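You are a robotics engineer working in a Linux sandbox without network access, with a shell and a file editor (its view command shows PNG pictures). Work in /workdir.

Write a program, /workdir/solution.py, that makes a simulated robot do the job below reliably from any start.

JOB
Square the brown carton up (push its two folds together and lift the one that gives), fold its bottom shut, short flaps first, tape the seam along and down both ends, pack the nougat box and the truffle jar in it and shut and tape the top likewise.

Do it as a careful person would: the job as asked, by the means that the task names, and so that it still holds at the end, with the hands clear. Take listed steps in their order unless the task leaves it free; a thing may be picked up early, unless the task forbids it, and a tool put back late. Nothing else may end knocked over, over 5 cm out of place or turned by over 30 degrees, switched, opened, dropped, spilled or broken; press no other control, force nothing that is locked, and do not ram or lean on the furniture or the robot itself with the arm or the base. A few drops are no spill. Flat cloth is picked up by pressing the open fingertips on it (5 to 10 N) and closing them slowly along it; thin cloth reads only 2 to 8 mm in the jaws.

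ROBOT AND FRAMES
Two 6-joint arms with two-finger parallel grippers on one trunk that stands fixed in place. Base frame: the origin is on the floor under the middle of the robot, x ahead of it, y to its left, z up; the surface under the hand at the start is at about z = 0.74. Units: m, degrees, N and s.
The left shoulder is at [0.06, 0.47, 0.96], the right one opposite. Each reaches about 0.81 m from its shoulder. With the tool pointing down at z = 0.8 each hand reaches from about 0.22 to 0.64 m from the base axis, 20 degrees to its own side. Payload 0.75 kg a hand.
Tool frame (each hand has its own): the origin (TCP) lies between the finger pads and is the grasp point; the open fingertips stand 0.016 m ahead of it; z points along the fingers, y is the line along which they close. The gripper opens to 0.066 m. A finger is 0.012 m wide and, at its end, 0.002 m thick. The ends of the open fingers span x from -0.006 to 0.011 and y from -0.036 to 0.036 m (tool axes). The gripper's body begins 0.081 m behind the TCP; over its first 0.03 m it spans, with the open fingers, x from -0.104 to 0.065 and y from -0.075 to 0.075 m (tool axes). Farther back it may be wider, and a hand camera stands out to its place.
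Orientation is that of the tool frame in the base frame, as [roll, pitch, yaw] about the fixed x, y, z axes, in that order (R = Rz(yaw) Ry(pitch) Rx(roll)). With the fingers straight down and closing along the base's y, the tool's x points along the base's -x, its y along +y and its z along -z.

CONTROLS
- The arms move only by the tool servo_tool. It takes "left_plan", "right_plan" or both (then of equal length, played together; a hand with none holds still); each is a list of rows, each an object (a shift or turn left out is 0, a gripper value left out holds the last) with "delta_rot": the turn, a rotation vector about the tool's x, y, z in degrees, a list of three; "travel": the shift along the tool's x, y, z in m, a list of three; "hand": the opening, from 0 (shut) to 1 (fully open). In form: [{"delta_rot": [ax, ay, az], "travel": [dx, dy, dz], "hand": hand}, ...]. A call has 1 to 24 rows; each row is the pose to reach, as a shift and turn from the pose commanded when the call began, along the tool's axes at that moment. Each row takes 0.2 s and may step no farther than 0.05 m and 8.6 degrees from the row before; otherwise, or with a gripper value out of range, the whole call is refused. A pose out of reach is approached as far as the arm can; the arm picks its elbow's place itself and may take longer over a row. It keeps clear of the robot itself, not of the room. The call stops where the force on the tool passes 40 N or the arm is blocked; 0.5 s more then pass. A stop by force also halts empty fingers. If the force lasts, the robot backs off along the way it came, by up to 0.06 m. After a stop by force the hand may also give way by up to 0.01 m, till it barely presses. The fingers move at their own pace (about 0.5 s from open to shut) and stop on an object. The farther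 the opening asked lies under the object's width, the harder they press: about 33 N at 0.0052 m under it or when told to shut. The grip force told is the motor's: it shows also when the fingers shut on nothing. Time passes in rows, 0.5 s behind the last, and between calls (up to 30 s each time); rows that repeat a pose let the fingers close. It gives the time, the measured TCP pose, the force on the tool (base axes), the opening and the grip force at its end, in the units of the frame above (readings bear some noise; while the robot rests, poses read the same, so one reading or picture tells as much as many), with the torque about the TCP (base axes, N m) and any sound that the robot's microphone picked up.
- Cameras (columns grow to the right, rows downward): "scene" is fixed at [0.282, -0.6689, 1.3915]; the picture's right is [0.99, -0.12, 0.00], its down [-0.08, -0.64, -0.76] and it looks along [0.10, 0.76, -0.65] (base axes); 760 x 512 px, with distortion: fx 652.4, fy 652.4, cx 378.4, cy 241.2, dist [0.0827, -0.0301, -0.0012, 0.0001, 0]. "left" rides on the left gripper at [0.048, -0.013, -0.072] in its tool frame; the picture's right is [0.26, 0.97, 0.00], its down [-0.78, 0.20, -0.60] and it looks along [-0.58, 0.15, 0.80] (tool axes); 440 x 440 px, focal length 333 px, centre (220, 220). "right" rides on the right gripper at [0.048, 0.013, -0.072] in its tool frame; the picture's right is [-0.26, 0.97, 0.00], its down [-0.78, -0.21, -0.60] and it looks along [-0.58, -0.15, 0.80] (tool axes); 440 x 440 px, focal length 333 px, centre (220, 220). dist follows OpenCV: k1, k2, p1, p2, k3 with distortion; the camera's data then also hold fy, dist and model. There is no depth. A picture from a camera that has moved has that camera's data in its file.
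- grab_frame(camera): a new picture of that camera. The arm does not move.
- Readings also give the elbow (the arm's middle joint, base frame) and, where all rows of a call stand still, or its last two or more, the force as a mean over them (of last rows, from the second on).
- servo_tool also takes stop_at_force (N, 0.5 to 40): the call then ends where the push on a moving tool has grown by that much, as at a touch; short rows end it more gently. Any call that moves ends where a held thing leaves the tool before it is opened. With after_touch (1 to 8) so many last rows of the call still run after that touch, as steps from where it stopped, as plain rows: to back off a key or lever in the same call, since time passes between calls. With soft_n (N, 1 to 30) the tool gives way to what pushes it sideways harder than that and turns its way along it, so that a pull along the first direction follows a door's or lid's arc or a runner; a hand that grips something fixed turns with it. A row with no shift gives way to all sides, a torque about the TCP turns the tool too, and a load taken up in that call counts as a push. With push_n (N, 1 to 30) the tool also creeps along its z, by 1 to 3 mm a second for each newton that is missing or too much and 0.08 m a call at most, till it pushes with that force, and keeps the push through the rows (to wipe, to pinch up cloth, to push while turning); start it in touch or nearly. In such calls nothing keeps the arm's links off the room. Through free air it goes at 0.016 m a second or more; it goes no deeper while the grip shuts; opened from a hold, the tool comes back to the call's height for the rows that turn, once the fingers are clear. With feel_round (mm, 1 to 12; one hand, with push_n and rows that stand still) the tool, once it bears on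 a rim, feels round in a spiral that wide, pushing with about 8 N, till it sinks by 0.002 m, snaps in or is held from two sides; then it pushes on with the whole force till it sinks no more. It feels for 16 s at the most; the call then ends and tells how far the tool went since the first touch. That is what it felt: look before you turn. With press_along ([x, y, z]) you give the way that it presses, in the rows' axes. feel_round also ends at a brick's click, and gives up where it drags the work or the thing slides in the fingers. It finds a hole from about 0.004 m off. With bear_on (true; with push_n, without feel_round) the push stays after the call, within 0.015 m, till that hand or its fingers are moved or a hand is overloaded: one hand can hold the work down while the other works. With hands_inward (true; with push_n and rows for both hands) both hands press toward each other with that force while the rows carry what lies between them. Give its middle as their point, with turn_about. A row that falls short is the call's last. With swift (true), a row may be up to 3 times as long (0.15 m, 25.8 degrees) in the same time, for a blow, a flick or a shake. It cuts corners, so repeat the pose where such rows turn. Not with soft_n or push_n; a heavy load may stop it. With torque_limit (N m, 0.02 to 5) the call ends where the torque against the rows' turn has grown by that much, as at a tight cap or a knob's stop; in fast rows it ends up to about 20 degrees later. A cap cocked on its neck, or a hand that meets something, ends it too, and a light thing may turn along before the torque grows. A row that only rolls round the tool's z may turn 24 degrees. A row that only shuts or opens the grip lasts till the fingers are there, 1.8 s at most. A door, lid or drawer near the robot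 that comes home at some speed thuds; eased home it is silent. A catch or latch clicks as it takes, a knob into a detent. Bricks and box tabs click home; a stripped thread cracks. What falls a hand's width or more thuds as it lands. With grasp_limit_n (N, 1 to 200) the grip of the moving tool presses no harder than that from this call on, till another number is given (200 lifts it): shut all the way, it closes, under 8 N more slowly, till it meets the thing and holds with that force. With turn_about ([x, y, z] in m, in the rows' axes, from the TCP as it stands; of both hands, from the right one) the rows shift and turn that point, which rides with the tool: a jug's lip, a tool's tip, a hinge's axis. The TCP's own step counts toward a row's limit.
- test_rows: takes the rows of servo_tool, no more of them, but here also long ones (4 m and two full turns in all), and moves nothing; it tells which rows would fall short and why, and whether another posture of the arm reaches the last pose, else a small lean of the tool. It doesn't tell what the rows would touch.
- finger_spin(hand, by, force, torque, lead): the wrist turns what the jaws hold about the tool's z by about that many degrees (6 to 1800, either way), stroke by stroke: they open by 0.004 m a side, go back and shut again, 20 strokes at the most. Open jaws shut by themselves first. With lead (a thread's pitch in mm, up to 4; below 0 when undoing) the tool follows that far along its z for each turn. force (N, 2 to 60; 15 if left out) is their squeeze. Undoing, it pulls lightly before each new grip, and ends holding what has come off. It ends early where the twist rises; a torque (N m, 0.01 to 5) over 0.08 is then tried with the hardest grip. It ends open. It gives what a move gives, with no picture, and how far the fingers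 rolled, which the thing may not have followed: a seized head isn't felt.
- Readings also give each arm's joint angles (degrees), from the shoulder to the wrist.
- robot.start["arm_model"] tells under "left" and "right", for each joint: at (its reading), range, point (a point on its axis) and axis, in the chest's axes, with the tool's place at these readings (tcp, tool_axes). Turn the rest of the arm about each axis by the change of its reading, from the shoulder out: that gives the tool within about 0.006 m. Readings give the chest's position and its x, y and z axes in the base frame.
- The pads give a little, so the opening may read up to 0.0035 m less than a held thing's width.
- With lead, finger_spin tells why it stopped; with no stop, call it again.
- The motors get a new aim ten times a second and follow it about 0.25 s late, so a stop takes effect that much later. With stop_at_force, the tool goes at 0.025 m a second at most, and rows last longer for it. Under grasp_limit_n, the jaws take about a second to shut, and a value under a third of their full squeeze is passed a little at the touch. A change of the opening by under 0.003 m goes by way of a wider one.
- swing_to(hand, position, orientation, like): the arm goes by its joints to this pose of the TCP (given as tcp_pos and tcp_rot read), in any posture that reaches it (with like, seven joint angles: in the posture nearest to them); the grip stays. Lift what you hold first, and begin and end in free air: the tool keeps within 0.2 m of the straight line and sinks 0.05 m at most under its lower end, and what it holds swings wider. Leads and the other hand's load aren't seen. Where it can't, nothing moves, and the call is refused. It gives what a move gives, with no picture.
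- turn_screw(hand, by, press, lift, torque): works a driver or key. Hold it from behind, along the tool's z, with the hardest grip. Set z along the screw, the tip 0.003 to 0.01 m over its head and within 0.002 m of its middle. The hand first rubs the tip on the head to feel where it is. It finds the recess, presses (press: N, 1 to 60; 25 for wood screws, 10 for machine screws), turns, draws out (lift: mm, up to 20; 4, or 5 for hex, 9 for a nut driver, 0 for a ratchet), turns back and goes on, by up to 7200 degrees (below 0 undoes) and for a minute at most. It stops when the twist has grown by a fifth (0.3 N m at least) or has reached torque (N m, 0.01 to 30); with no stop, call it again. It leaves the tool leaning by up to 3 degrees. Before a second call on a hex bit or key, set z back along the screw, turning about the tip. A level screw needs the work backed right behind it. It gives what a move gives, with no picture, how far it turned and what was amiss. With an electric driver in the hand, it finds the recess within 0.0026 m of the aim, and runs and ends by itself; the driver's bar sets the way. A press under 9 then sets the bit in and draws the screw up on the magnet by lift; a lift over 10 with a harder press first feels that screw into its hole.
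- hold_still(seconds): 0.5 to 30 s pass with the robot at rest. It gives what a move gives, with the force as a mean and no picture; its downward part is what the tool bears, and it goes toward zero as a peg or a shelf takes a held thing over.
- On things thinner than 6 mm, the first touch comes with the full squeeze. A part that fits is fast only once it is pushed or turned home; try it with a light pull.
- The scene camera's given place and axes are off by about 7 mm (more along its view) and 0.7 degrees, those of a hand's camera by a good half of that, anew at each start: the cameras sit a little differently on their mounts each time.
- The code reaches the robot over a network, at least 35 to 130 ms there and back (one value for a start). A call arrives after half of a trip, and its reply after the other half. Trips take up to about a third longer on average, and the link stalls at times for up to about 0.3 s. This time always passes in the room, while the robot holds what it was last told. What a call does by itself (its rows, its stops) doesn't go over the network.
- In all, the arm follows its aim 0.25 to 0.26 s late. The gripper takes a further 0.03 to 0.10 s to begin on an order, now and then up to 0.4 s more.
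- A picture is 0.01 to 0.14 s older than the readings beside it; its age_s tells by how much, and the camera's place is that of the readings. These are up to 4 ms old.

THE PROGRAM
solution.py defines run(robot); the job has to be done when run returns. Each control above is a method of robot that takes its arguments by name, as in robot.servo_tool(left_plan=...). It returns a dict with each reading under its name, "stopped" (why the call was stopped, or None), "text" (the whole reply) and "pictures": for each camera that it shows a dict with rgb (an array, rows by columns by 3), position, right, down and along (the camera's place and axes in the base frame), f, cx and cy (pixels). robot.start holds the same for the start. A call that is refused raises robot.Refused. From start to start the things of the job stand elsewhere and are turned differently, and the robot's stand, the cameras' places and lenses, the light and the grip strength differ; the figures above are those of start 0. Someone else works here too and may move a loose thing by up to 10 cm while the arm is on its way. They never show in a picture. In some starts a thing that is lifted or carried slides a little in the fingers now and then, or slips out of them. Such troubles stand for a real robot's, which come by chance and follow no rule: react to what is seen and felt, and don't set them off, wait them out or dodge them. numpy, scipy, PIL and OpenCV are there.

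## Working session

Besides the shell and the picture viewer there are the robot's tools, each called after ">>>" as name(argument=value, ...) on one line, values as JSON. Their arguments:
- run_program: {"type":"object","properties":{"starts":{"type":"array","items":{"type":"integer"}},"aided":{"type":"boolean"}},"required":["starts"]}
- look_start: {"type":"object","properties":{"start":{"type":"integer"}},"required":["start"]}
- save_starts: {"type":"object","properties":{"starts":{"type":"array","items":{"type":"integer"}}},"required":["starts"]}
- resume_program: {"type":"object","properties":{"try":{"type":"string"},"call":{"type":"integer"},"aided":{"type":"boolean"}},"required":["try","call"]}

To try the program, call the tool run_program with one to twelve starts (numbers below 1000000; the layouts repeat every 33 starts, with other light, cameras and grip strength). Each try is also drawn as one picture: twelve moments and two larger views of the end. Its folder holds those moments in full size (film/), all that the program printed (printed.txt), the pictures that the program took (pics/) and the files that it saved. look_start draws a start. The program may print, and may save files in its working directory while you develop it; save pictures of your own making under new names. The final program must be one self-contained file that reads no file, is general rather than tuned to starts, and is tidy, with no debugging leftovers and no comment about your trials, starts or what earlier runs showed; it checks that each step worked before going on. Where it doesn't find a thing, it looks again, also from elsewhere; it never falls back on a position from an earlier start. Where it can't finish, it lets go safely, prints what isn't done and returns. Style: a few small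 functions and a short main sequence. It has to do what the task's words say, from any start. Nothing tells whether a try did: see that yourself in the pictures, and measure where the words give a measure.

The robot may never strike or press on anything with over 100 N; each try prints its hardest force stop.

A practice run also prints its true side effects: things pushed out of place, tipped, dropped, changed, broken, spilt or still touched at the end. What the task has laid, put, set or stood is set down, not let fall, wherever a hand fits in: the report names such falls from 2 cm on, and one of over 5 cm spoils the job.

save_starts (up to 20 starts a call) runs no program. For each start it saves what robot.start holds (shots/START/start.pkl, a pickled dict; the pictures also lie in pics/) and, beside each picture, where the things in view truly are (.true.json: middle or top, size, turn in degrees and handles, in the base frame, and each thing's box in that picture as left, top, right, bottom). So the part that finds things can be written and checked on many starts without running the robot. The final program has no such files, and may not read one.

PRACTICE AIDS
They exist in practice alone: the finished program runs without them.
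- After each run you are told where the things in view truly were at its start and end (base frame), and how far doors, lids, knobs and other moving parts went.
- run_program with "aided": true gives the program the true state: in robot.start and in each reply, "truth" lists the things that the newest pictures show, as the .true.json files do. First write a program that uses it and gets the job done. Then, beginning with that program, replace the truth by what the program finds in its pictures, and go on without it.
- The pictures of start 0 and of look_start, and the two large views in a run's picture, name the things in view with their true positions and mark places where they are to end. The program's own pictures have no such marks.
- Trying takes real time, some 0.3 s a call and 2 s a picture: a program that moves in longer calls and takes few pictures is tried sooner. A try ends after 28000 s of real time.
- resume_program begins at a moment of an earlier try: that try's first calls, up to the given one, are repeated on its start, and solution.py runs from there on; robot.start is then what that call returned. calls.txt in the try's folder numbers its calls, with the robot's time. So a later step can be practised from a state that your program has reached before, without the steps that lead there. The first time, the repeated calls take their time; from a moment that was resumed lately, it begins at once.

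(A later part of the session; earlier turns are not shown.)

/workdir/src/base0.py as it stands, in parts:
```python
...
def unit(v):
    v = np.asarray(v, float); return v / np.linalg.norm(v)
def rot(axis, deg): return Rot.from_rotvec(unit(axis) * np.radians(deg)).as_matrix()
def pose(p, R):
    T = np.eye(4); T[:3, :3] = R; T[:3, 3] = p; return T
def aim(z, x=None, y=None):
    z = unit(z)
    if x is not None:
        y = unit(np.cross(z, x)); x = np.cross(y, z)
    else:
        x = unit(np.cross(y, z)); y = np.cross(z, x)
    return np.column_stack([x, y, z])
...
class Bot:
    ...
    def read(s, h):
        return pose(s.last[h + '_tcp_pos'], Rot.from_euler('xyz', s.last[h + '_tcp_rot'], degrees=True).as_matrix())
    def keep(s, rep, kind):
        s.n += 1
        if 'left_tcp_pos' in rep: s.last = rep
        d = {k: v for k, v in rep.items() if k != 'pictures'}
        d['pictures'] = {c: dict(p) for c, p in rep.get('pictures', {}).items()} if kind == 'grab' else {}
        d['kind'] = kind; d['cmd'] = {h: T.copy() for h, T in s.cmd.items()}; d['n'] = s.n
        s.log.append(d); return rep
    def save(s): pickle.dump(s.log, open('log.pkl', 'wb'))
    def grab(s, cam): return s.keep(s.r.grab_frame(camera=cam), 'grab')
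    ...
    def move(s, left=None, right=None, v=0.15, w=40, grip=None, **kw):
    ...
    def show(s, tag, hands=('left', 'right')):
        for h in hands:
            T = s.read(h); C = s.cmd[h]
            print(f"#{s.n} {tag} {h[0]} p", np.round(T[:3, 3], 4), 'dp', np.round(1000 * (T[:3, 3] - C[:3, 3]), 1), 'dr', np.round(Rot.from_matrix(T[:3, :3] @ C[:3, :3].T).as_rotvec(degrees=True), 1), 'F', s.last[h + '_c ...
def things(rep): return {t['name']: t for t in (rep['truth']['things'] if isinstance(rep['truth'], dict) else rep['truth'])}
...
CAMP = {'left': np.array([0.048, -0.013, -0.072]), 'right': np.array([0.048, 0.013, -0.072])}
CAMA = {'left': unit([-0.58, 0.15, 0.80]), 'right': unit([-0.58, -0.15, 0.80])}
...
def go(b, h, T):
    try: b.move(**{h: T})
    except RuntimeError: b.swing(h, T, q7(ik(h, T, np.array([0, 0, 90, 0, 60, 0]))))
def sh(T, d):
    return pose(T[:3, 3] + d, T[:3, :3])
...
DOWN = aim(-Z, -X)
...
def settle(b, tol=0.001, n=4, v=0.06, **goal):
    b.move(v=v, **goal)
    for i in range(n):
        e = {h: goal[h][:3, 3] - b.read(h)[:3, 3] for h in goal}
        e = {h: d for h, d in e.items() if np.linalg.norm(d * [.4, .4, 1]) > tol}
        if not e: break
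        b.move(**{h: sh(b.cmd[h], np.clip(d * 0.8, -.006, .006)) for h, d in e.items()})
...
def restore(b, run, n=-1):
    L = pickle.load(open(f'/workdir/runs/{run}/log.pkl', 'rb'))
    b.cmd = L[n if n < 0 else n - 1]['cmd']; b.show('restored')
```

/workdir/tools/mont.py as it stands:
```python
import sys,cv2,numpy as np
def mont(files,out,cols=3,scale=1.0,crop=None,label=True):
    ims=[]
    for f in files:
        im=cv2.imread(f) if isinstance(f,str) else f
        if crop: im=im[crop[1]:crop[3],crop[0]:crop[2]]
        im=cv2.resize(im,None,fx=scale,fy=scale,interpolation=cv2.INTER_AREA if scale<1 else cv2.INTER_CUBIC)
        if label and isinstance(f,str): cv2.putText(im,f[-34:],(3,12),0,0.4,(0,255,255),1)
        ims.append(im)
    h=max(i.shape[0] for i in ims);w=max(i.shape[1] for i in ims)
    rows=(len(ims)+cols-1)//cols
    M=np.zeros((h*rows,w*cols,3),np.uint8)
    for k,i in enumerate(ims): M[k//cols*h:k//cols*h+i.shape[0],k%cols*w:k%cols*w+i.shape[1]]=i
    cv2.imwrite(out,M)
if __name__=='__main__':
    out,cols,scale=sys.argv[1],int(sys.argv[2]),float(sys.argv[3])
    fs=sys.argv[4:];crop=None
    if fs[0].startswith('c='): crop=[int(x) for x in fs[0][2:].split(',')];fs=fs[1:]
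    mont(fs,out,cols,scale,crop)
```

View /workdir/view/a.jpg

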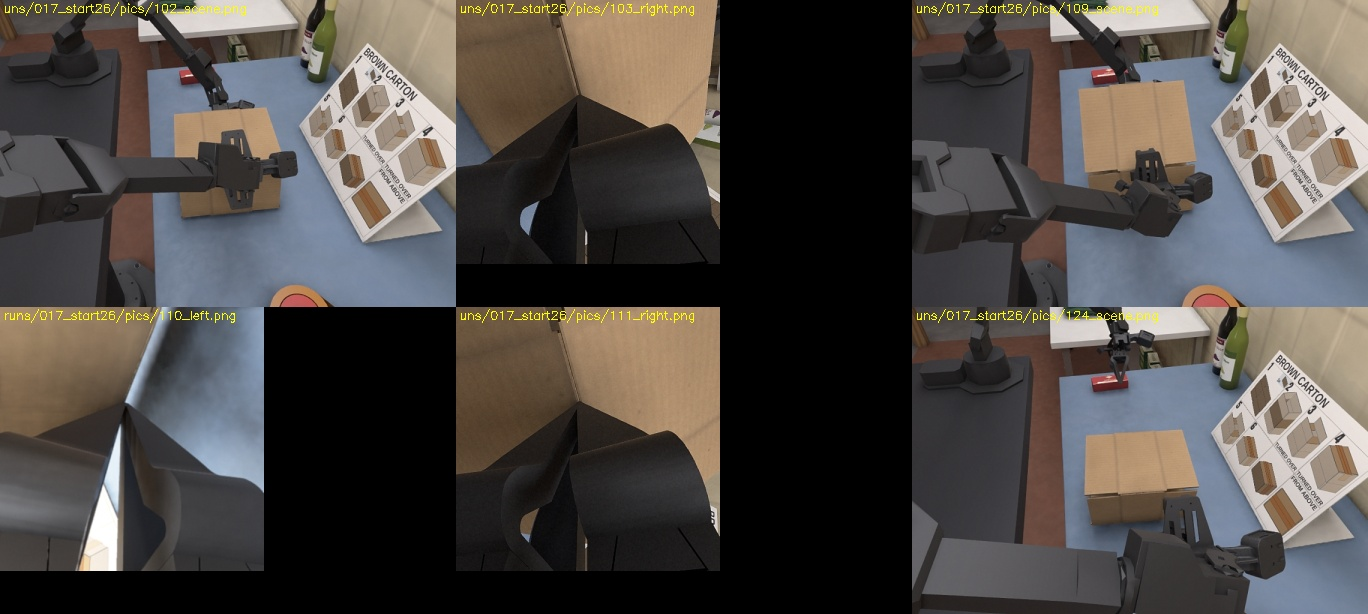

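```bash
cd /workdir && ls && cat src/base0.py && cat exp/e5.py && cat tools/last.sh && ls runs
```

```text
exp
pics
runs
shots
solution.py
src
start0
tools
view
import numpy as np, cv2, pickle, json
from scipy.spatial.transform import Rotation as Rot
TABLE = 0.74
def unit(v):
    v = np.asarray(v, float); return v / np.linalg.norm(v)
def rot(axis, deg): return Rot.from_rotvec(unit(axis) * np.radians(deg)).as_matrix()
def pose(p, R):
    T = np.eye(4); T[:3, :3] = R; T[:3, 3] = p; return T
def aim(z, x=None, y=None):
    z = unit(z)
    if x is not None:
        y = unit(np.cross(z, x)); x = np.cross(y, z)
    else:
        x = unit(np.cross(y, z)); y = np.cross(z, x)
    return np.column_stack([x, y, z])
def blend(A, B, s):
    w = Rot.from_matrix(A[:3, :3].T @ B[:3, :3]).as_rotvec()
    return pose(A[:3, 3] + s * (B[:3, 3] - A[:3, 3]), A[:3, :3] @ Rot.from_rotvec(s * w).as_matrix())
def apart(A, B):
    return np.linalg.norm(A[:3, 3] - B[:3, 3]), np.degrees(Rot.from_matrix(A[:3, :3].T @ B[:3, :3]).magnitude())
X, Y, Z = np.eye(3)
class Bot:
    def __init__(s, robot):
        s.r = robot; s.last = robot.start; s.log = []
        s.cmd = {h: s.read(h) for h in ('left', 'right')}
        s.n = 0
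    def read(s, h):
        return pose(s.last[h + '_tcp_pos'], Rot.from_euler('xyz', s.last[h + '_tcp_rot'], degrees=True).as_matrix())
    def keep(s, rep, kind):
        s.n += 1
        if 'left_tcp_pos' in rep: s.last = rep
        d = {k: v for k, v in rep.items() if k != 'pictures'}
        d['pictures'] = {c: dict(p) for c, p in rep.get('pictures', {}).items()} if kind == 'grab' else {}
        d['kind'] = kind; d['cmd'] = {h: T.copy() for h, T in s.cmd.items()}; d['n'] = s.n
        s.log.append(d); return rep
    def save(s): pickle.dump(s.log, open('log.pkl', 'wb'))
    def grab(s, cam): return s.keep(s.r.grab_frame(camera=cam), 'grab')
    def swing(s, h, T, like=None):
        kw = {} if like is None else {'like': list(map(float, like))}
        rep = s.r.swing_to(hand=h, position=T[:3, 3].tolist(), orientation=Rot.from_matrix(T[:3, :3]).as_euler('xyz', degrees=True).tolist(), **kw)
        s.cmd[h] = T.copy(); return s.keep(rep, 'swing')
    def move(s, left=None, right=None, v=0.15, w=40, grip=None, **kw):
        paths = {h: ([p] if isinstance(p, np.ndarray) else list(p)) for h, p in (('left', left), ('right', right)) if p is not None}
        grip = grip or {}
        for h in grip: paths.setdefault(h, [s.cmd[h]])
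        n = max(map(len, paths.values()))
        for h in paths: paths[h] = [s.cmd[h]] + paths[h] + [paths[h][-1]] * (n - len(paths[h]))
        cost = [max(1e-3, *[max(apart(p[i], p[i + 1])[0] / (v * .2), apart(p[i], p[i + 1])[1] / (w * .2)) for p in paths.values()]) for i in range(n)]
        cum = np.r_[0, np.cumsum(cost)]; m = int(np.ceil(cum[-1]))
        us = np.interp(np.linspace(0, cum[-1], m + 1)[1:], cum, np.arange(n + 1))
        rows = {h: [blend(p[min(int(u), n - 1)], p[min(int(u), n - 1) + 1], u - min(int(u), n - 1)) for u in us] for h, p in paths.items()}
        for i in range(0, m, 24):
            plan = {}
            for h in rows:
                inv = np.linalg.inv(s.cmd[h]); out = []
                for T in rows[h][i:i + 24]:
                    D = inv @ T
                    r = {'travel': D[:3, 3].tolist(), 'delta_rot': Rot.from_matrix(D[:3, :3]).as_rotvec(degrees=True).tolist()}
                    if h in grip: r['hand'] = grip[h]
                    out.append(r)
                plan[h + '_plan'] = out
            rep = s.r.servo_tool(**plan, **kw)
            for h in rows: s.cmd[h] = rows[h][i:i + 24][-1]
            s.keep(rep, 'move')
            if rep['stopped']:
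                print('STOPPED', s.n, rep['stopped'])
                for h in rows: s.cmd[h] = s.read(h)
                if 'stop_at_force' not in kw: s.grab('scene'); s.show('stop'); raise ValueError('stopped')
                break
        return rep
    def show(s, tag, hands=('left', 'right')):
        for h in hands:
            T = s.read(h); C = s.cmd[h]
            print(f"#{s.n} {tag} {h[0]} p", np.round(T[:3, 3], 4), 'dp', np.round(1000 * (T[:3, 3] - C[:3, 3]), 1), 'dr', np.round(Rot.from_matrix(T[:3, :3] @ C[:3, :3].T).as_rotvec(degrees=True), 1), 'F', s.last[h + '_contact_force'], 'gap', s.last[h + '_finger_gap'])
def things(rep): return {t['name']: t for t in (rep['truth']['things'] if isinstance(rep['truth'], dict) else rep['truth'])}
SH = {'left': np.array([0.06, 0.47, 0.96]), 'right': np.array([0.06, -0.47, 0.96])}
SG = {'left': np.array([-1, 1, 1, -1, 1, -1.]), 'right': np.ones(6)}
LIM = np.array([[-175, 175], [-104, 70], [2, 178], [-175, 175], [-105, 126], [-175, 175.]])
def chain(h, q):
    q = np.asarray(q) * SG[h]
    R0 = rot(Z, q[0]); R1 = R0 @ rot(Y, q[1]); R2 = R1 @ rot(Y, q[2]); R3 = R2 @ rot(Z, q[3]); R4 = R3 @ rot(Y, q[4]); R5 = R4 @ rot(Z, q[5])
    e = SH[h] + R1 @ [0.06, 0, 0.3]; w = e + 0.3 * R2[:, 2]
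    pts = np.array([SH[h], SH[h], e, w, w, w]); ax = np.array([Z, R0[:, 1], R0[:, 1], R2[:, 2], R3[:, 1], R4[:, 2]]) * SG[h][:, None]
    return pose(w + 0.1997 * R5[:, 2], R5), pts, ax
def fk(h, q): return chain(h, q)[0]
def iks(h, T):
    w = T[:3, 3] - 0.1997 * T[:3, 2] - SH[h]; d = np.linalg.norm(w); a = np.hypot(0.06, 0.3)
    if d > a + 0.3 - 1e-4 or d < 0.1: return []
    q0 = np.degrees(np.arctan2(w[1], w[0])); t = np.degrees(np.arctan2(np.hypot(w[0], w[1]), w[2]))
    up = t - np.degrees(np.arccos((a * a + d * d - .09) / (2 * a * d))); fo = t + np.degrees(np.arccos((.09 + d * d - a * a) / (.6 * d)))
    q1 = up - np.degrees(np.arctan2(.06, .3)); M = (rot(Z, q0) @ rot(Y, fo)).T @ T[:3, :3]
    out = []
    for s in (1, -1):
        wr = np.degrees([np.arctan2(s * M[1, 2], s * M[0, 2]), s * np.arccos(np.clip(M[2, 2], -1, 1)), np.arctan2(s * M[2, 1], -s * M[2, 0])])
        out.append(np.r_[q0, q1, fo - q1, wr] * SG[h])
    return out
def margin(q): return min((q - LIM[:, 0]).min(), (LIM[:, 1] - q).min())
def q6(rep, h): return np.delete(np.array(rep[h + '_joint angles']), 2)
def q7(q): return np.insert(q, 2, 0)
def ik(h, T, near, m=2):
    c = [q for q in iks(h, T) if margin(q) > m]
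    return min(c, key=lambda q: np.abs(q - near).sum()) if c else None
CAMP = {'left': np.array([0.048, -0.013, -0.072]), 'right': np.array([0.048, 0.013, -0.072])}
CAMA = {'left': unit([-0.58, 0.15, 0.80]), 'right': unit([-0.58, -0.15, 0.80])}
import builtins
_out = open('out.txt', 'w') if __name__ != '__main__' else None
def say(*a): builtins.print(*a, file=_out, flush=True)
if _out: print = say
def state(b, tag=''):
    T = things(b.log[-1]); o = []
    for n, t in T.items():
        if 'now' in t:
            w = n.split()[2:]
            if w[-1] == 'wall':
                if not any(x[0] == 'a' for x in o): o.append('a=%.1f' % (180 - t['now'] if w[0] == 'back' else t['now']))
            elif abs(t['now']) > 1: o.append('%s%s=%d' % (w[1][0].upper(), w[0][0], t['now']))
    c = T.get('brown carton'); g = T.get('red tape gun')
    print(f"#{b.n} t={b.last['t']:.0f}", tag, ' '.join(sorted(o)), c and (c['centre'], c['yaw'], c['tilt']), b.last.get('sound', ''))
def check(b, h, path):
    q = q6(b.last, h); A = b.cmd[h]
    for B in ([path] if isinstance(path, np.ndarray) else path):
        d, a = apart(A, B)
        for s in np.linspace(0, 1, 2 + int(max(d / .02, a / 4)))[1:]:
            n = ik(h, blend(A, B, s), q, 0.5)
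            if n is None or np.abs(n - q).max() > 40: raise RuntimeError(f'unreachable {h} {np.round(blend(A, B, s)[:3, 3], 3)} {np.round(q)} {np.round(iks(h, blend(A, B, s)))}')
            q = n
        A = B
_mv = Bot.move
def _move(s, left=None, right=None, **kw):
    for h, p in (('left', left), ('right', right)):
        if p is not None: check(s, h, p)
    return _mv(s, left, right, **kw)
Bot.move = _move
def go(b, h, T):
    try: b.move(**{h: T})
    except RuntimeError: b.swing(h, T, q7(ik(h, T, np.array([0, 0, 90, 0, 60, 0]))))
def sh(T, d):
    return pose(T[:3, 3] + d, T[:3, :3])
def tip(p, R, off=(0, 0, 0.016)): return pose(np.asarray(p) - R @ off, R)
DOWN = aim(-Z, -X)
KJ = np.array([70, 250, 220, 55, 100, 15.])
def loaded(h, T, F, near):
    q = ik(h, T, near, -5); _, pt, ax = chain(h, q)
    return fk(h, q + np.degrees(np.cross(ax, T[:3, 3] - pt) @ F / KJ))
def ld(b, h, T, F): return loaded(h, T, np.asarray(F, float), q6(b.last, h))
def alpha(b):
    T = things(b.log[-1]); return next((t['now'] if 'back' not in n else 180 - t['now'] for n, t in T.items() if 'wall' in n), -1)
def resync(b):
    for h in ('left', 'right'): b.swing(h, sh(b.read(h), 0.01 * Z), b.last[h + '_joint angles'])
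def settle(b, tol=0.001, n=4, v=0.06, **goal):
    b.move(v=v, **goal)
    for i in range(n):
        e = {h: goal[h][:3, 3] - b.read(h)[:3, 3] for h in goal}
        e = {h: d for h, d in e.items() if np.linalg.norm(d * [.4, .4, 1]) > tol}
        if not e: break
        b.move(**{h: sh(b.cmd[h], np.clip(d * 0.8, -.006, .006)) for h, d in e.items()})
def touch(b, **start):
    b.move(**start); z = {}
    e0 = {h: b.read(h)[2, 3] - b.cmd[h][2, 3] for h in start}
    for i in range(12):
        todo = [h for h in start if h not in z]
        if not todo: break
        b.move(**{h: sh(b.cmd[h], -0.003 * Z) for h in todo})
        for h in todo:
            e = b.read(h)[2, 3] - b.cmd[h][2, 3]
            if i < 1: e0[h] = e
            elif e - e0[h] > 0.003: z[h] = b.read(h)[2, 3] - start[h][2, 3]
    b.move(**start)
    return z
def restore(b, run, n=-1):
    L = pickle.load(open(f'/workdir/runs/{run}/log.pkl', 'rb'))
    b.cmd = L[n if n < 0 else n - 1]['cmd']; b.show('restored')
def run(robot):
    b = Bot(robot)
    try:
        restore(b, '014_start26', 7); b.grab('scene'); b.grab('right')
        r0 = (b.read('right') @ [0, 0, .016, 1])[:3]; l0 = (b.read('left') @ [0, 0, .016, 1])[:3]
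        def arc(rho, phi, F):
            r, r1, p = np.radians([rho, 100.5, phi]); t = np.interp(phi, [0, 40], [48, 65])
            R = r0 + 0.14 * np.array([0, np.cos(r1) - np.cos(r), np.sin(r) - np.sin(r1)]); L = l0 + 0.2 * np.array([0, np.cos(p) - 1, np.sin(p)])
            d = unit(L - R)
            return ld(b, 'left', tip(L, rot(X, -t) @ DOWN), -F * d), ld(b, 'right', tip(R, rot(X, t) @ DOWN), F * d)
        a0 = (100, 0, 3)
        for a in ((93, 10, 2), (90, 20, 2), (90, 30, 2), (90, 40, 2), (90, 30, 1), (90, 20, 0), (90, 10, 0), (90, 0, 0), (85, 0, 0)):
            P = [arc(*x) for x in np.linspace(a0, a, 4)[1:]]; a0 = a
            b.move(left=[p[0] for p in P], right=[p[1] for p in P], v=0.05); state(b, f'cmd {a}')
            if a[1] == 40: b.grab('scene'); b.grab('left'); b.grab('right'); b.show('')
        b.move(left=sh(b.cmd['left'], [0, .03, .005]), right=sh(b.cmd['right'], [0, -.05, .0]), v=.03); state(b)
        b.move(left=sh(b.cmd['left'], [0, .15, .15]), right=sh(b.cmd['right'], [0, -.15, .1])); state(b)
        for i in (2, 15): b.keep(robot.hold_still(seconds=i), 'h'); state(b)
        b.grab('scene'); state(b)
    except ValueError: pass
    finally:
        b.save()
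#!/bin/bash
# usage: last.sh cols scale [pattern]
cd /workdir; d=$(ls -d runs/* | tail -1); echo $d; date +%T; cat $d/out.txt | cut -c1-200 | tail -${4:-60}
ls $d/pics/*${3:-}.png | grep -v '/000_' | head -${5:-12} | xargs python3 tools/mont.py view/a.jpg ${1:-3} ${2:-0.7}
004_start2
005_start14
005_start26
005_start27
006_start26
007_start26
008_start26
009_start26
010_start26
011_start26
012_start26
013_start26
014_start26
015_start26
016_start26
017_start26
```

```bash
cd /workdir && cat exp/e4.py && cat exp/e3.py && cat tools/fit0.py && cat tools/cam.py
```

```text
def run(robot):
    b = Bot(robot)
    try:
        resync(b); b.move(grip={'left': 0, 'right': 0}); b.grab('scene'); last = None
        for tilt, hl, hr in ((8, 0, 0.002), (18, 0, 0.002), (30, 0.0005, 0.005), (30, 0.0015, 0.0065), (30, 0.003, 0.008)):
            t = things(b.log[-1])['brown carton inside']; u = -rot(Z, t['yaw']) @ X; c = np.array(t['top']) + 0.0445 * np.cross(u, Z) - 0.07 * u; c[2] = 0
            RL = rot(X, -tilt) @ DOWN; RR = rot(X, tilt) @ DOWN
            if tilt != last: dz = {'left': 0, 'right': 0}
            L = lambda y, z: tip(c + u * y + Z * (z + .74 + dz['left']), RL)
            Rp = lambda y, z: tip(c - u * y + Z * (z + .74 + dz['right']), RR)
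            if tilt != last:
                b.move(left=L(.19, .06), right=Rp(.19, .06))
                dz = {h: v + .012 for h, v in touch(b, left=L(.19, .012), right=Rp(.19, .012)).items()}; print('dz', dz)
            last = tilt
            settle(b, .0005, left=L(.178, hl), right=Rp(.178, hr))
            print('TEST', tilt, hl, hr, (b.read('left') - L(0, 0))[2, 3].round(4), (b.read('right') - Rp(0, 0))[2, 3].round(4))
            b.grab('scene')
            l0, r0 = sh(b.cmd['left'], -u * .007), sh(b.cmd['right'], u * .007)
            for F, lift in ((14, 0), (14, .012), (14, .024), (14, .05)):
                try: b.move(left=ld(b, 'left', l0, -F * u), right=ld(b, 'right', sh(r0, lift * Z), F * u), v=0.04)
                except ValueError: break
                print(F, lift, alpha(b), things(b.log[-1])['brown carton inside']['top'], round(b.read('left')[1, 3] - b.read('right')[1, 3], 3), b.last['left_contact_force'], b.last['right_contact_force'])
                if alpha(b) > 4: break
                if lift == .012: b.grab('right'); b.grab('left'); b.grab('scene')
            if alpha(b) > 4: b.grab('scene'); break
            b.move(left=L(.19, hl), right=Rp(.19, hr), v=0.05); b.move(left=L(.19, .04), right=Rp(.19, .04))
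    except ValueError: pass
    finally:
        b.save()
def run(robot):
    b = Bot(robot)
    try:
        T = things(robot.start)
        j = np.array(T['truffle jar']['centre']); j[2] = 0.78
        n = np.array(T['nougat box']['centre']); n[2] = 0.76; Rn = rot(Z, (T['nougat box']['yaw'] + 90) % 180 - 90) @ DOWN
        b.move(left=pose(n + .06 * Z, Rn), right=pose(j + .07 * Z, DOWN)); b.move(left=pose(n, Rn), right=pose(j, DOWN), v=.05)
        b.move(grip={'left': 0, 'right': 0}); b.show('grip')
        j2 = np.array([0.33, -0.55, 0.78]); n2 = np.array([0.45, 0.5, 0.76])
        b.move(left=[pose(n + .1 * Z, Rn), pose(n2 + .1 * Z, DOWN), pose(n2, DOWN)], right=[pose(j + .1 * Z, DOWN), pose(j2 + .1 * Z, DOWN), pose(j2, DOWN)])
        b.move(grip={'left': 1, 'right': 1})
        b.move(left=pose(n2 + .2 * Z, DOWN), right=pose(j2 + .15 * Z, DOWN))
        RL = aim([0, -1, -0.9], -X); RR = aim([0, 0.2, -1], -Y)
        b.move(grip={'left': 0, 'right': 1})
        L = lambda y, z: tip([0.455, y, z], RL)
        Rp = lambda y, z, R=RR: tip([0.455, y, z], R, [-0.007, 0, 0.008])
        go(b, 'left', L(0.135, 0.85)); go(b, 'right', Rp(-0.235, 0.85))
        b.move(left=L(0.135, 0.737), right=Rp(-0.235, 0.748)); b.show('down')
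        b.move(left=L(0.12, 0.737), right=Rp(-0.222, 0.748), v=0.03); b.show('in'); state(b)
        b.grab('scene'); a0 = 2.4
        def arc(a):
            r = np.radians(a); d = -0.07 * (1 - np.cos(r))
            return L(0.12 + d, 0.737), Rp(d - 0.08 - 0.14 * np.cos(r) + 0.004 * (a < 25), 0.743 + 0.14 * np.sin(r))
        for a in (6, 12, 20, 30, 45, 30, 15, 45, 60, 75, 90, 75, 60, 45):
            P = [arc(x) for x in np.linspace(a0, a, 6)[1:]]; a0 = a
            b.move(left=[p[0] for p in P], right=[p[1] for p in P], v=0.05); state(b, f'cmd {a}')
            if a in (20, 90): b.grab('scene'); b.show('')
        for i in range(2): b.keep(robot.hold_still(seconds=10), 'h'); state(b)
        b.grab('scene')
    finally:
        b.save()
import sys;sys.path.insert(0,'/workdir/tools')
exec(open('/workdir/src/base0.py').read())
from cam import *
from mont import mont
from scipy.optimize import least_squares
np.set_printoptions(precision=2,suppress=True,linewidth=200)
def panels(alpha, flaps=np.zeros((2,4))):
    d=0.14*np.array([np.cos(np.radians(alpha)),np.sin(np.radians(alpha)),0])
    C=np.array([-0.1*X-d/2,0.1*X-d/2,0.1*X+d/2,-0.1*X+d/2]);out=[]
    for i in range(4):
        a,b=C[i],C[(i+1)%4];e=unit(b-a);n=np.cross(e,Z);h=(0.0505,0.047)[i%2];m=(a+b)/2+0.0015*n;l=np.linalg.norm(b-a)/2
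        out.append((m,e*l,Z*h,n*0.0015))
        for k,s in enumerate((1,-1)):
            f=np.radians(flaps[k][i]);dd=s*Z*np.cos(f)-n*np.sin(f);nn=n*np.cos(f)+s*Z*np.sin(f)
            out.append((m+s*h*Z+dd*0.0355,e*(l-0.003),dd*0.0355,nn*0.0015))
    return np.array(out)
def samples(n=10):
    t=(np.arange(n)+.5)/n*2-1;S=[];D=[]
    for w in (-1,1):
        for s in (-1,1):
            S+=[[1,x,s,w] for x in t];D+=[[0,1,0,0]]*n
            S+=[[1,s,x,w] for x in t];D+=[[0,0,1,0]]*n
    return np.array(S),np.array(D)
CORN=np.array([[1,a,b,c] for a in(-1,1) for b in(-1,1) for c in (-1,1)])
def world(T,P):
    P=P@T[:3,:3].T;P[:,0]+=T[:3,3];return P
def silhouette(p,P):
    h,w=p['rgb'].shape[:2];M=np.zeros((h*4,w*4),np.uint8)
    for c in project(p,CORN@P): cv2.fillConvexPoly(M,cv2.convexHull(np.int32(np.round(c*4))),1)
    S,D=samples();pts=(S@P).reshape(-1,3);d=(D@P).reshape(-1,3)
    u=project(p,pts);t=project(p,pts+d*.01)-u;t/=np.linalg.norm(t,axis=1)[:,None];n=t[:,::-1]*[1,-1]
    ok=(u>8).all(1)&(u<[w-8,h-8]).all(1);pts,u,n=pts[ok],u[ok],n[ok]
    at=lambda v:M[np.int32(np.round(v[:,1]*4)),np.int32(np.round(v[:,0]*4))]
    a=(at(u+.45*n)==0)&(at(u+5*n)==0);b=(at(u-.45*n)==0)&(at(u-5*n)==0)
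    n[b]*=-1;k=a^b
    return pts[k],u[k],n[k]
def moved(p,x,about):
    R=Rot.from_rotvec(x[:3]).as_matrix();q=dict(p)
    for k in('right','down','along'):q[k]=R@p[k]
    q['position']=about+R@(p['position']-about)+x[3:];return q
def fitcam(p,P,about):
    im=p['rgb'].astype(np.float32);br=im[...,0]-im[...,2];lum=im.mean(2)
    x=np.zeros(6)
    for rng in (35,25,15,8,5,3,3,3):
        q=moved(p,x,about);pts,u,n=silhouette(q,P)
        s=np.arange(-rng-3,rng+3.01,.5);m=np.float32(u[:,None]+s[None,:,None]*n[:,None])-.5
        B=cv2.remap(br,m[...,0],m[...,1],cv2.INTER_LINEAR,borderMode=cv2.BORDER_REPLICATE);Lm=cv2.remap(lum,m[...,0],m[...,1],cv2.INTER_LINEAR)
        g=B[:,4:-8]-B[:,8:-4];g=g*((B[:,:-12]>25)&(B[:,12:]<-8)&(Lm[:,12:]>55))
        i=g.argmax(1);ok=g.max(1)>15;r=np.arange(len(i))
        W=np.stack([B[r,i+k] for k in range(13)],1);fr=(W-W[:,-1:])/(W[:,:1]-W[:,-1:]+1e-6)
        off=s[i]+(fr.sum(1)-.5)*.5
        tg=(u+off[:,None]*n)[ok];pts=pts[ok];n=n[ok]
        R=least_squares(lambda x:np.r_[((project(moved(p,x,about),pts)-tg)*n).sum(1),x[3:]*(rng>8)*2000],x,loss='cauchy',f_scale=rng/6,x_scale=[.01]*3+[.003]*3);x=R.x
    cov=np.linalg.inv(R.jac.T@R.jac)
    return x,np.median(np.abs(R.fun)),len(pts),(pts,tg,n),np.sqrt(np.diag(cov))
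import numpy as np,cv2
def project(p,P):
    P=np.asarray(P,float)-p['position']
    x=P@p['right'];y=P@p['down'];z=P@p['along'];x=x/z;y=y/z
    if 'dist' in p:
        k1,k2,p1,p2,k3=p['dist'];r=x*x+y*y;k=1+r*(k1+r*(k2+r*k3))
        x,y=x*k+2*p1*x*y+p2*(r+2*x*x),y*k+p1*(r+2*y*y)+2*p2*x*y
    return np.stack([p['f']*x+p['cx'],p.get('fy',p['f'])*y+p['cy']],-1)
def ortho(p,c,yaw,w,h,res):
    u,v=np.meshgrid((np.arange(int(w/res))*res-w/2),(h/2-np.arange(int(h/res))*res))
    a=np.radians(yaw);P=np.stack([c[0]+u*np.cos(a)-v*np.sin(a),c[1]+u*np.sin(a)+v*np.cos(a),np.full_like(u,c[2])],-1)
    m=project(p,P).astype(np.float32)
    return cv2.remap(np.ascontiguousarray(p['rgb'][...,::-1]),m[...,0],m[...,1],cv2.INTER_CUBIC)
def grid(im,res,step=0.01):
    h,w=im.shape[:2];o=im.copy()
    for k in range(-100,100):
        col=(0,255,255) if k%5==0 else (0,160,0)
        x=int(round(w/2+k*step/res));y=int(round(h/2+k*step/res))
        cv2.line(o,(x,0),(x,h),col,1);cv2.line(o,(0,y),(w,y),col,1)
    return cv2.addWeighted(o,0.3,im,0.7,0)
```

View /workdir/start0/pics/000_scene.png

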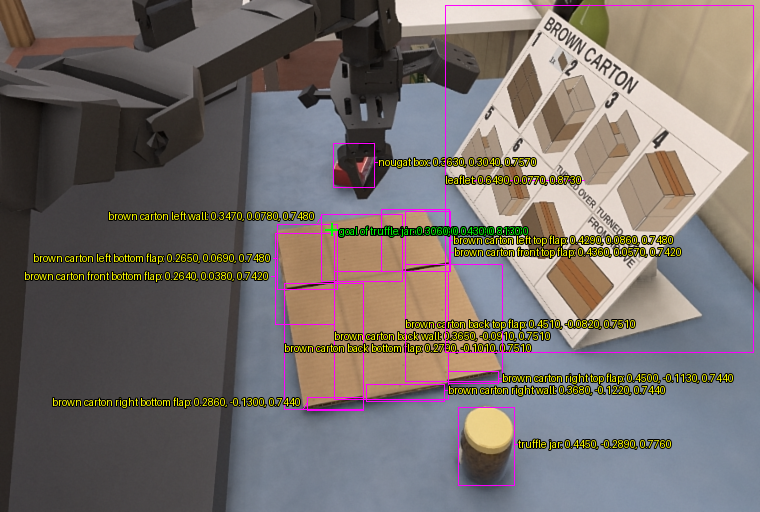

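```bash
cd /workdir && ls runs/017_start26 runs/017_start26/film runs/017_start26/pics pics view; cat shots/26/pics/*scene*.true.json 2>/dev/null | head -c 5000; ls shots/26 shots/26/pics
```

```text
pics:

runs/017_start26:
calls.txt
film
film.png
log.pkl
out.txt
pics
printed.txt
solution.py

runs/017_start26/film:
00_81s.png
01_82s.png
02_82s.png
03_88s.png
04_88s.png
05_95s.png
06_95s.png
07_100s.png
08_118s.png
09_119s.png
10_119s.png
11_119s.png

runs/017_start26/pics:
102_scene.json
102_scene.png
103_right.json
103_right.png
109_scene.json
109_scene.png
110_left.json
110_left.png
111_right.json
111_right.png
124_scene.json
124_scene.png

view:
a.jpg
b.jpg
{"time_s": 0.0, "things": [{"name": "brown carton", "centre": [0.455, 0.02, 0.742], "size": [0.2, 0.101, 0.004], "yaw": -90.0, "tilt": 0, "foot_top_z": [0.74, 0.743]}, {"name": "nougat box", "centre": [0.508, 0.251, 0.757], "size": [0.13, 0.05, 0.034], "yaw": -147.0, "tilt": 0, "foot_top_z": [0.74, 0.774], "box": [341, 164, 408, 216]}, {"name": "brown carton inside", "top": [0.41, 0.02, 0.813], "size": [0.188, 0.128], "yaw": -90.0}, {"name": "truffle jar", "centre": [0.363, -0.264, 0.776], "size": [0.052, 0.052, 0.072], "yaw": -54.0, "tilt": 0, "foot_top_z": [0.74, 0.812], "box": [313, 408, 357, 474]}, {"name": "brown carton back bottom flap", "centre": [0.369, -0.12, 0.751], "handles": [[0.341, -0.152, 0.751]], "moves": "turns", "axis": [0.0, -1.0, 0.0], "pivot": [0.404, -0.12, 0.751], "now": 0.0, "shut_open": [90.0, 0.0], "box": [296, 303, 362, 422]}, {"name": "brown carton left bottom flap", "centre": [0.373, 0.05, 0.748], "handles": [[0.345, 0.028, 0.749]], "moves": "turns", "axis": [0.0, -1.0, 0.03], "pivot": [0.408, 0.05, 0.748], "now": 0.0, "shut_open": [90.0, 0.0], "box": [292, 246, 344, 308]}, {"name": "brown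 carton front bottom flap", "centre": [0.369, 0.02, 0.742], "handles": [[0.341, 0.052, 0.742]], "moves": "turns", "axis": [0.0, 1.0, 0.0], "pivot": [0.404, 0.02, 0.742], "now": 0.0, "shut_open": [90.0, 0.0], "box": [291, 253, 341, 309]}, {"name": "brown carton left wall", "centre": [0.455, 0.05, 0.748], "moves": "turns", "axis": [-1.0, 0.0, 0.0], "pivot": [0.455, -0.02, 0.749], "now": 2.0, "shut_open": [90.0, 0.0], "box": [332, 238, 402, 301]}, {"name": "brown carton back wall", "centre": [0.455, -0.12, 0.751], "moves": "turns", "axis": [-1.0, 0.0, 0.0], "pivot": [0.455, -0.22, 0.749], "now": 178.0, "shut_open": [90.0, 0.0], "box": [341, 292, 438, 416]}, {"name": "brown carton right wall", "centre": [0.455, -0.15, 0.744], "moves": "turns", "axis": [-1.0, 0.0, 0.0], "pivot": [0.455, -0.08, 0.743], "now": 2.0, "shut_open": [90.0, 0.0], "box": [365, 403, 435, 416]}, {"name": "brown carton left top flap", "centre": [0.537, 0.05, 0.748], "handles": [[0.565, 0.05, 0.748]], "moves": "turns", "axis": [0.0, 1.0, -0.03], "pivot": [0.502, 0.05, 0.748], "now": 0.0, "shut_open": [90.0, 0.0], "box": [385, 234, 444, 293]}, {"name": "brown carton back top flap", "centre": [0.541, -0.12, 0.751], "handles": [[0.569, -0.12, 0.751]], "moves": "turns", "axis": [0.0, 1.0, 0.0], "pivot": [0.506, -0.12, 0.751], "now": 0.0, "shut_open": [90.0, 0.0], "box": [405, 288, 487, 400]}, {"name": "brown carton right top flap", "centre": [0.537, -0.15, 0.744], "handles": [[0.565, -0.15, 0.744]], "moves": "turns", "axis": [0.0, -1.0, 0.03], "pivot": [0.502, -0.15, 0.744], "now": -0.0, "shut_open": [90.0, 0.0], "box": [438, 392, 483, 402]}, {"name": "brown carton front top flap", "centre": [0.541, 0.02, 0.742], "handles": [[0.569, 0.02, 0.742]], "moves": "turns", "axis": [0.0, -1.0, 0.0], "pivot": [0.506, 0.02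, 0.742], "now": 0.0, "shut_open": [90.0, 0.0], "box": [404, 235, 446, 294]}, {"name": "red tape gun", "centre": [0.489, -0.416, 0.769], "size": [0.307, 0.125, 0.058], "yaw": 10.0, "tilt": 0, "foot_top_z": [0.74, 0.798], "handles": [[0.4, -0.449, 0.769]], "box": [449, 474, 563, 516]}]}shots/26:
pics
start.pkl

shots/26/pics:
000_left.json
000_left.png
000_left.true.json
000_right.json
000_right.png
000_right.true.json
000_scene.json
000_scene.png
000_scene.true.json
```

```bash
cd /workdir && python3 tools/mont.py view/a.jpg 2 1.0 runs/017_start26/pics/109_scene.png runs/017_start26/pics/124_scene.png
```

```text
(no output)
```

View /workdir/view/a.jpg

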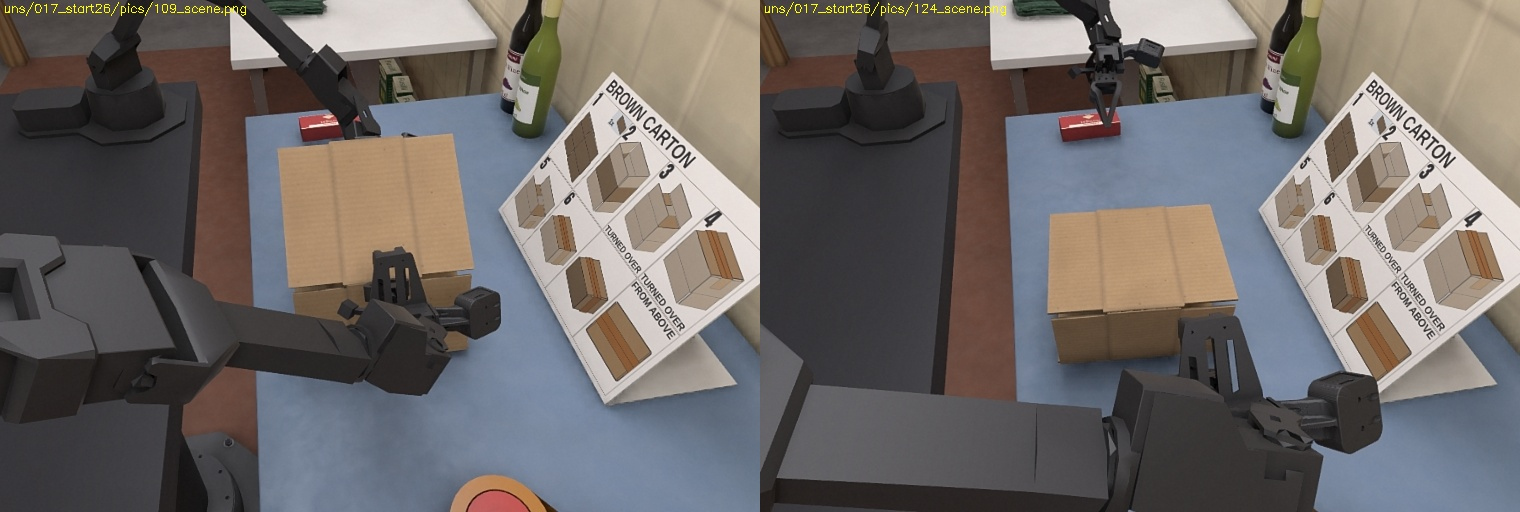

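```bash
cd /workdir && cat >> src/base0.py <<'EOF'
def look(h, target, frm, up=Z):
    d = unit(np.asarray(target) - frm); A = aim(CAMA[h], X); B = aim(d, up)
    R = B @ A.T; return pose(np.asarray(frm) - R @ CAMP[h], R)
def gunstate(b, tag=''):
    g = things(b.log[-1]).get('red tape gun')
    if not g: print(tag, 'gun unseen'); return
    T = np.linalg.inv(b.read('right')); c = (T @ np.r_[g['centre'], 1])[:3]; h = (T @ np.r_[g['handles'][0], 1])[:3]; d = c - h
    print(f'#{b.n}', tag, 'gun', g['centre'], g['yaw'], g['tilt'], 'inhand h', np.round(h * 1000), 'dir', np.round(np.degrees([np.arctan2(d[1], -d[0]), np.arctan2(d[2], -d[0])]), 1), 'gap', b.last['right_finger_gap'], 'F', b.last['right_contact_force'], 'M', b.last['right_wrist_torque'], b.last.get('sound', ''))
def hold(b, t=0.5): return b.keep(b.r.hold_still(seconds=t), 'h')
EOF
cat > exp/e6.py <<'EOF'
def run(robot):
    b = Bot(robot)
    try:
        restore(b, '017_start26'); b.grab('scene')
        g = things(b.log[-1])['red tape gun']; print(g)
        Rg = rot(Z, g['yaw']); G = pose(np.array(g['handles'][0]) + Rg @ [0.236, -0.034, 0], Rg)
        beta = 25
        H = pose([-0.19, 0.034, -0.003], rot(Y, -beta) @ DOWN)
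        go(b, 'left', look('left', [0.45, -0.35, 0.85], [0.42, -0.02, 1.05]))
        b.move(right=sh(b.cmd['right'], 0.05 * Z)); go(b, 'right', sh(G @ H, 0.12 * Z)); b.move(grip={'right': 0.7}); b.grab('right')
        b.move(right=sh(G @ H, 0.04 * Z)); settle(b, right=G @ H); b.show('at'); b.grab('right')
        b.move(grip={'right': 0}); hold(b); gunstate(b, 'gripped'); b.grab('right')
        b.move(right=sh(G @ H, 0.1 * Z), v=0.05); hold(b, 1); gunstate(b, 'lifted'); b.show('lifted'); b.grab('right'); b.grab('left')
        hold(b, 5); gunstate(b, 'later')
        G2 = pose([0.55, -0.33, 0.95], Rg); b.move(right=G2 @ H); gunstate(b)
        for th in (0, 45, 90, 45):
            Rr = rot(Y, th) @ rot(X, 90); G3 = pose(np.array([0.42, -0.3, 1.08]) - Rr @ H[:3, 3], Rr)
            go(b, 'right', G3 @ H); hold(b, 1); gunstate(b, f'th {th}'); b.show('', ['right']); print(b.last['right_joint angles'])
            if th: b.grab('left')
        b.grab('right'); b.grab('scene')
    except ValueError: pass
    finally:
        b.save()
EOF
cat src/base0.py exp/e6.py > solution.py
```

```text
(no output)
```

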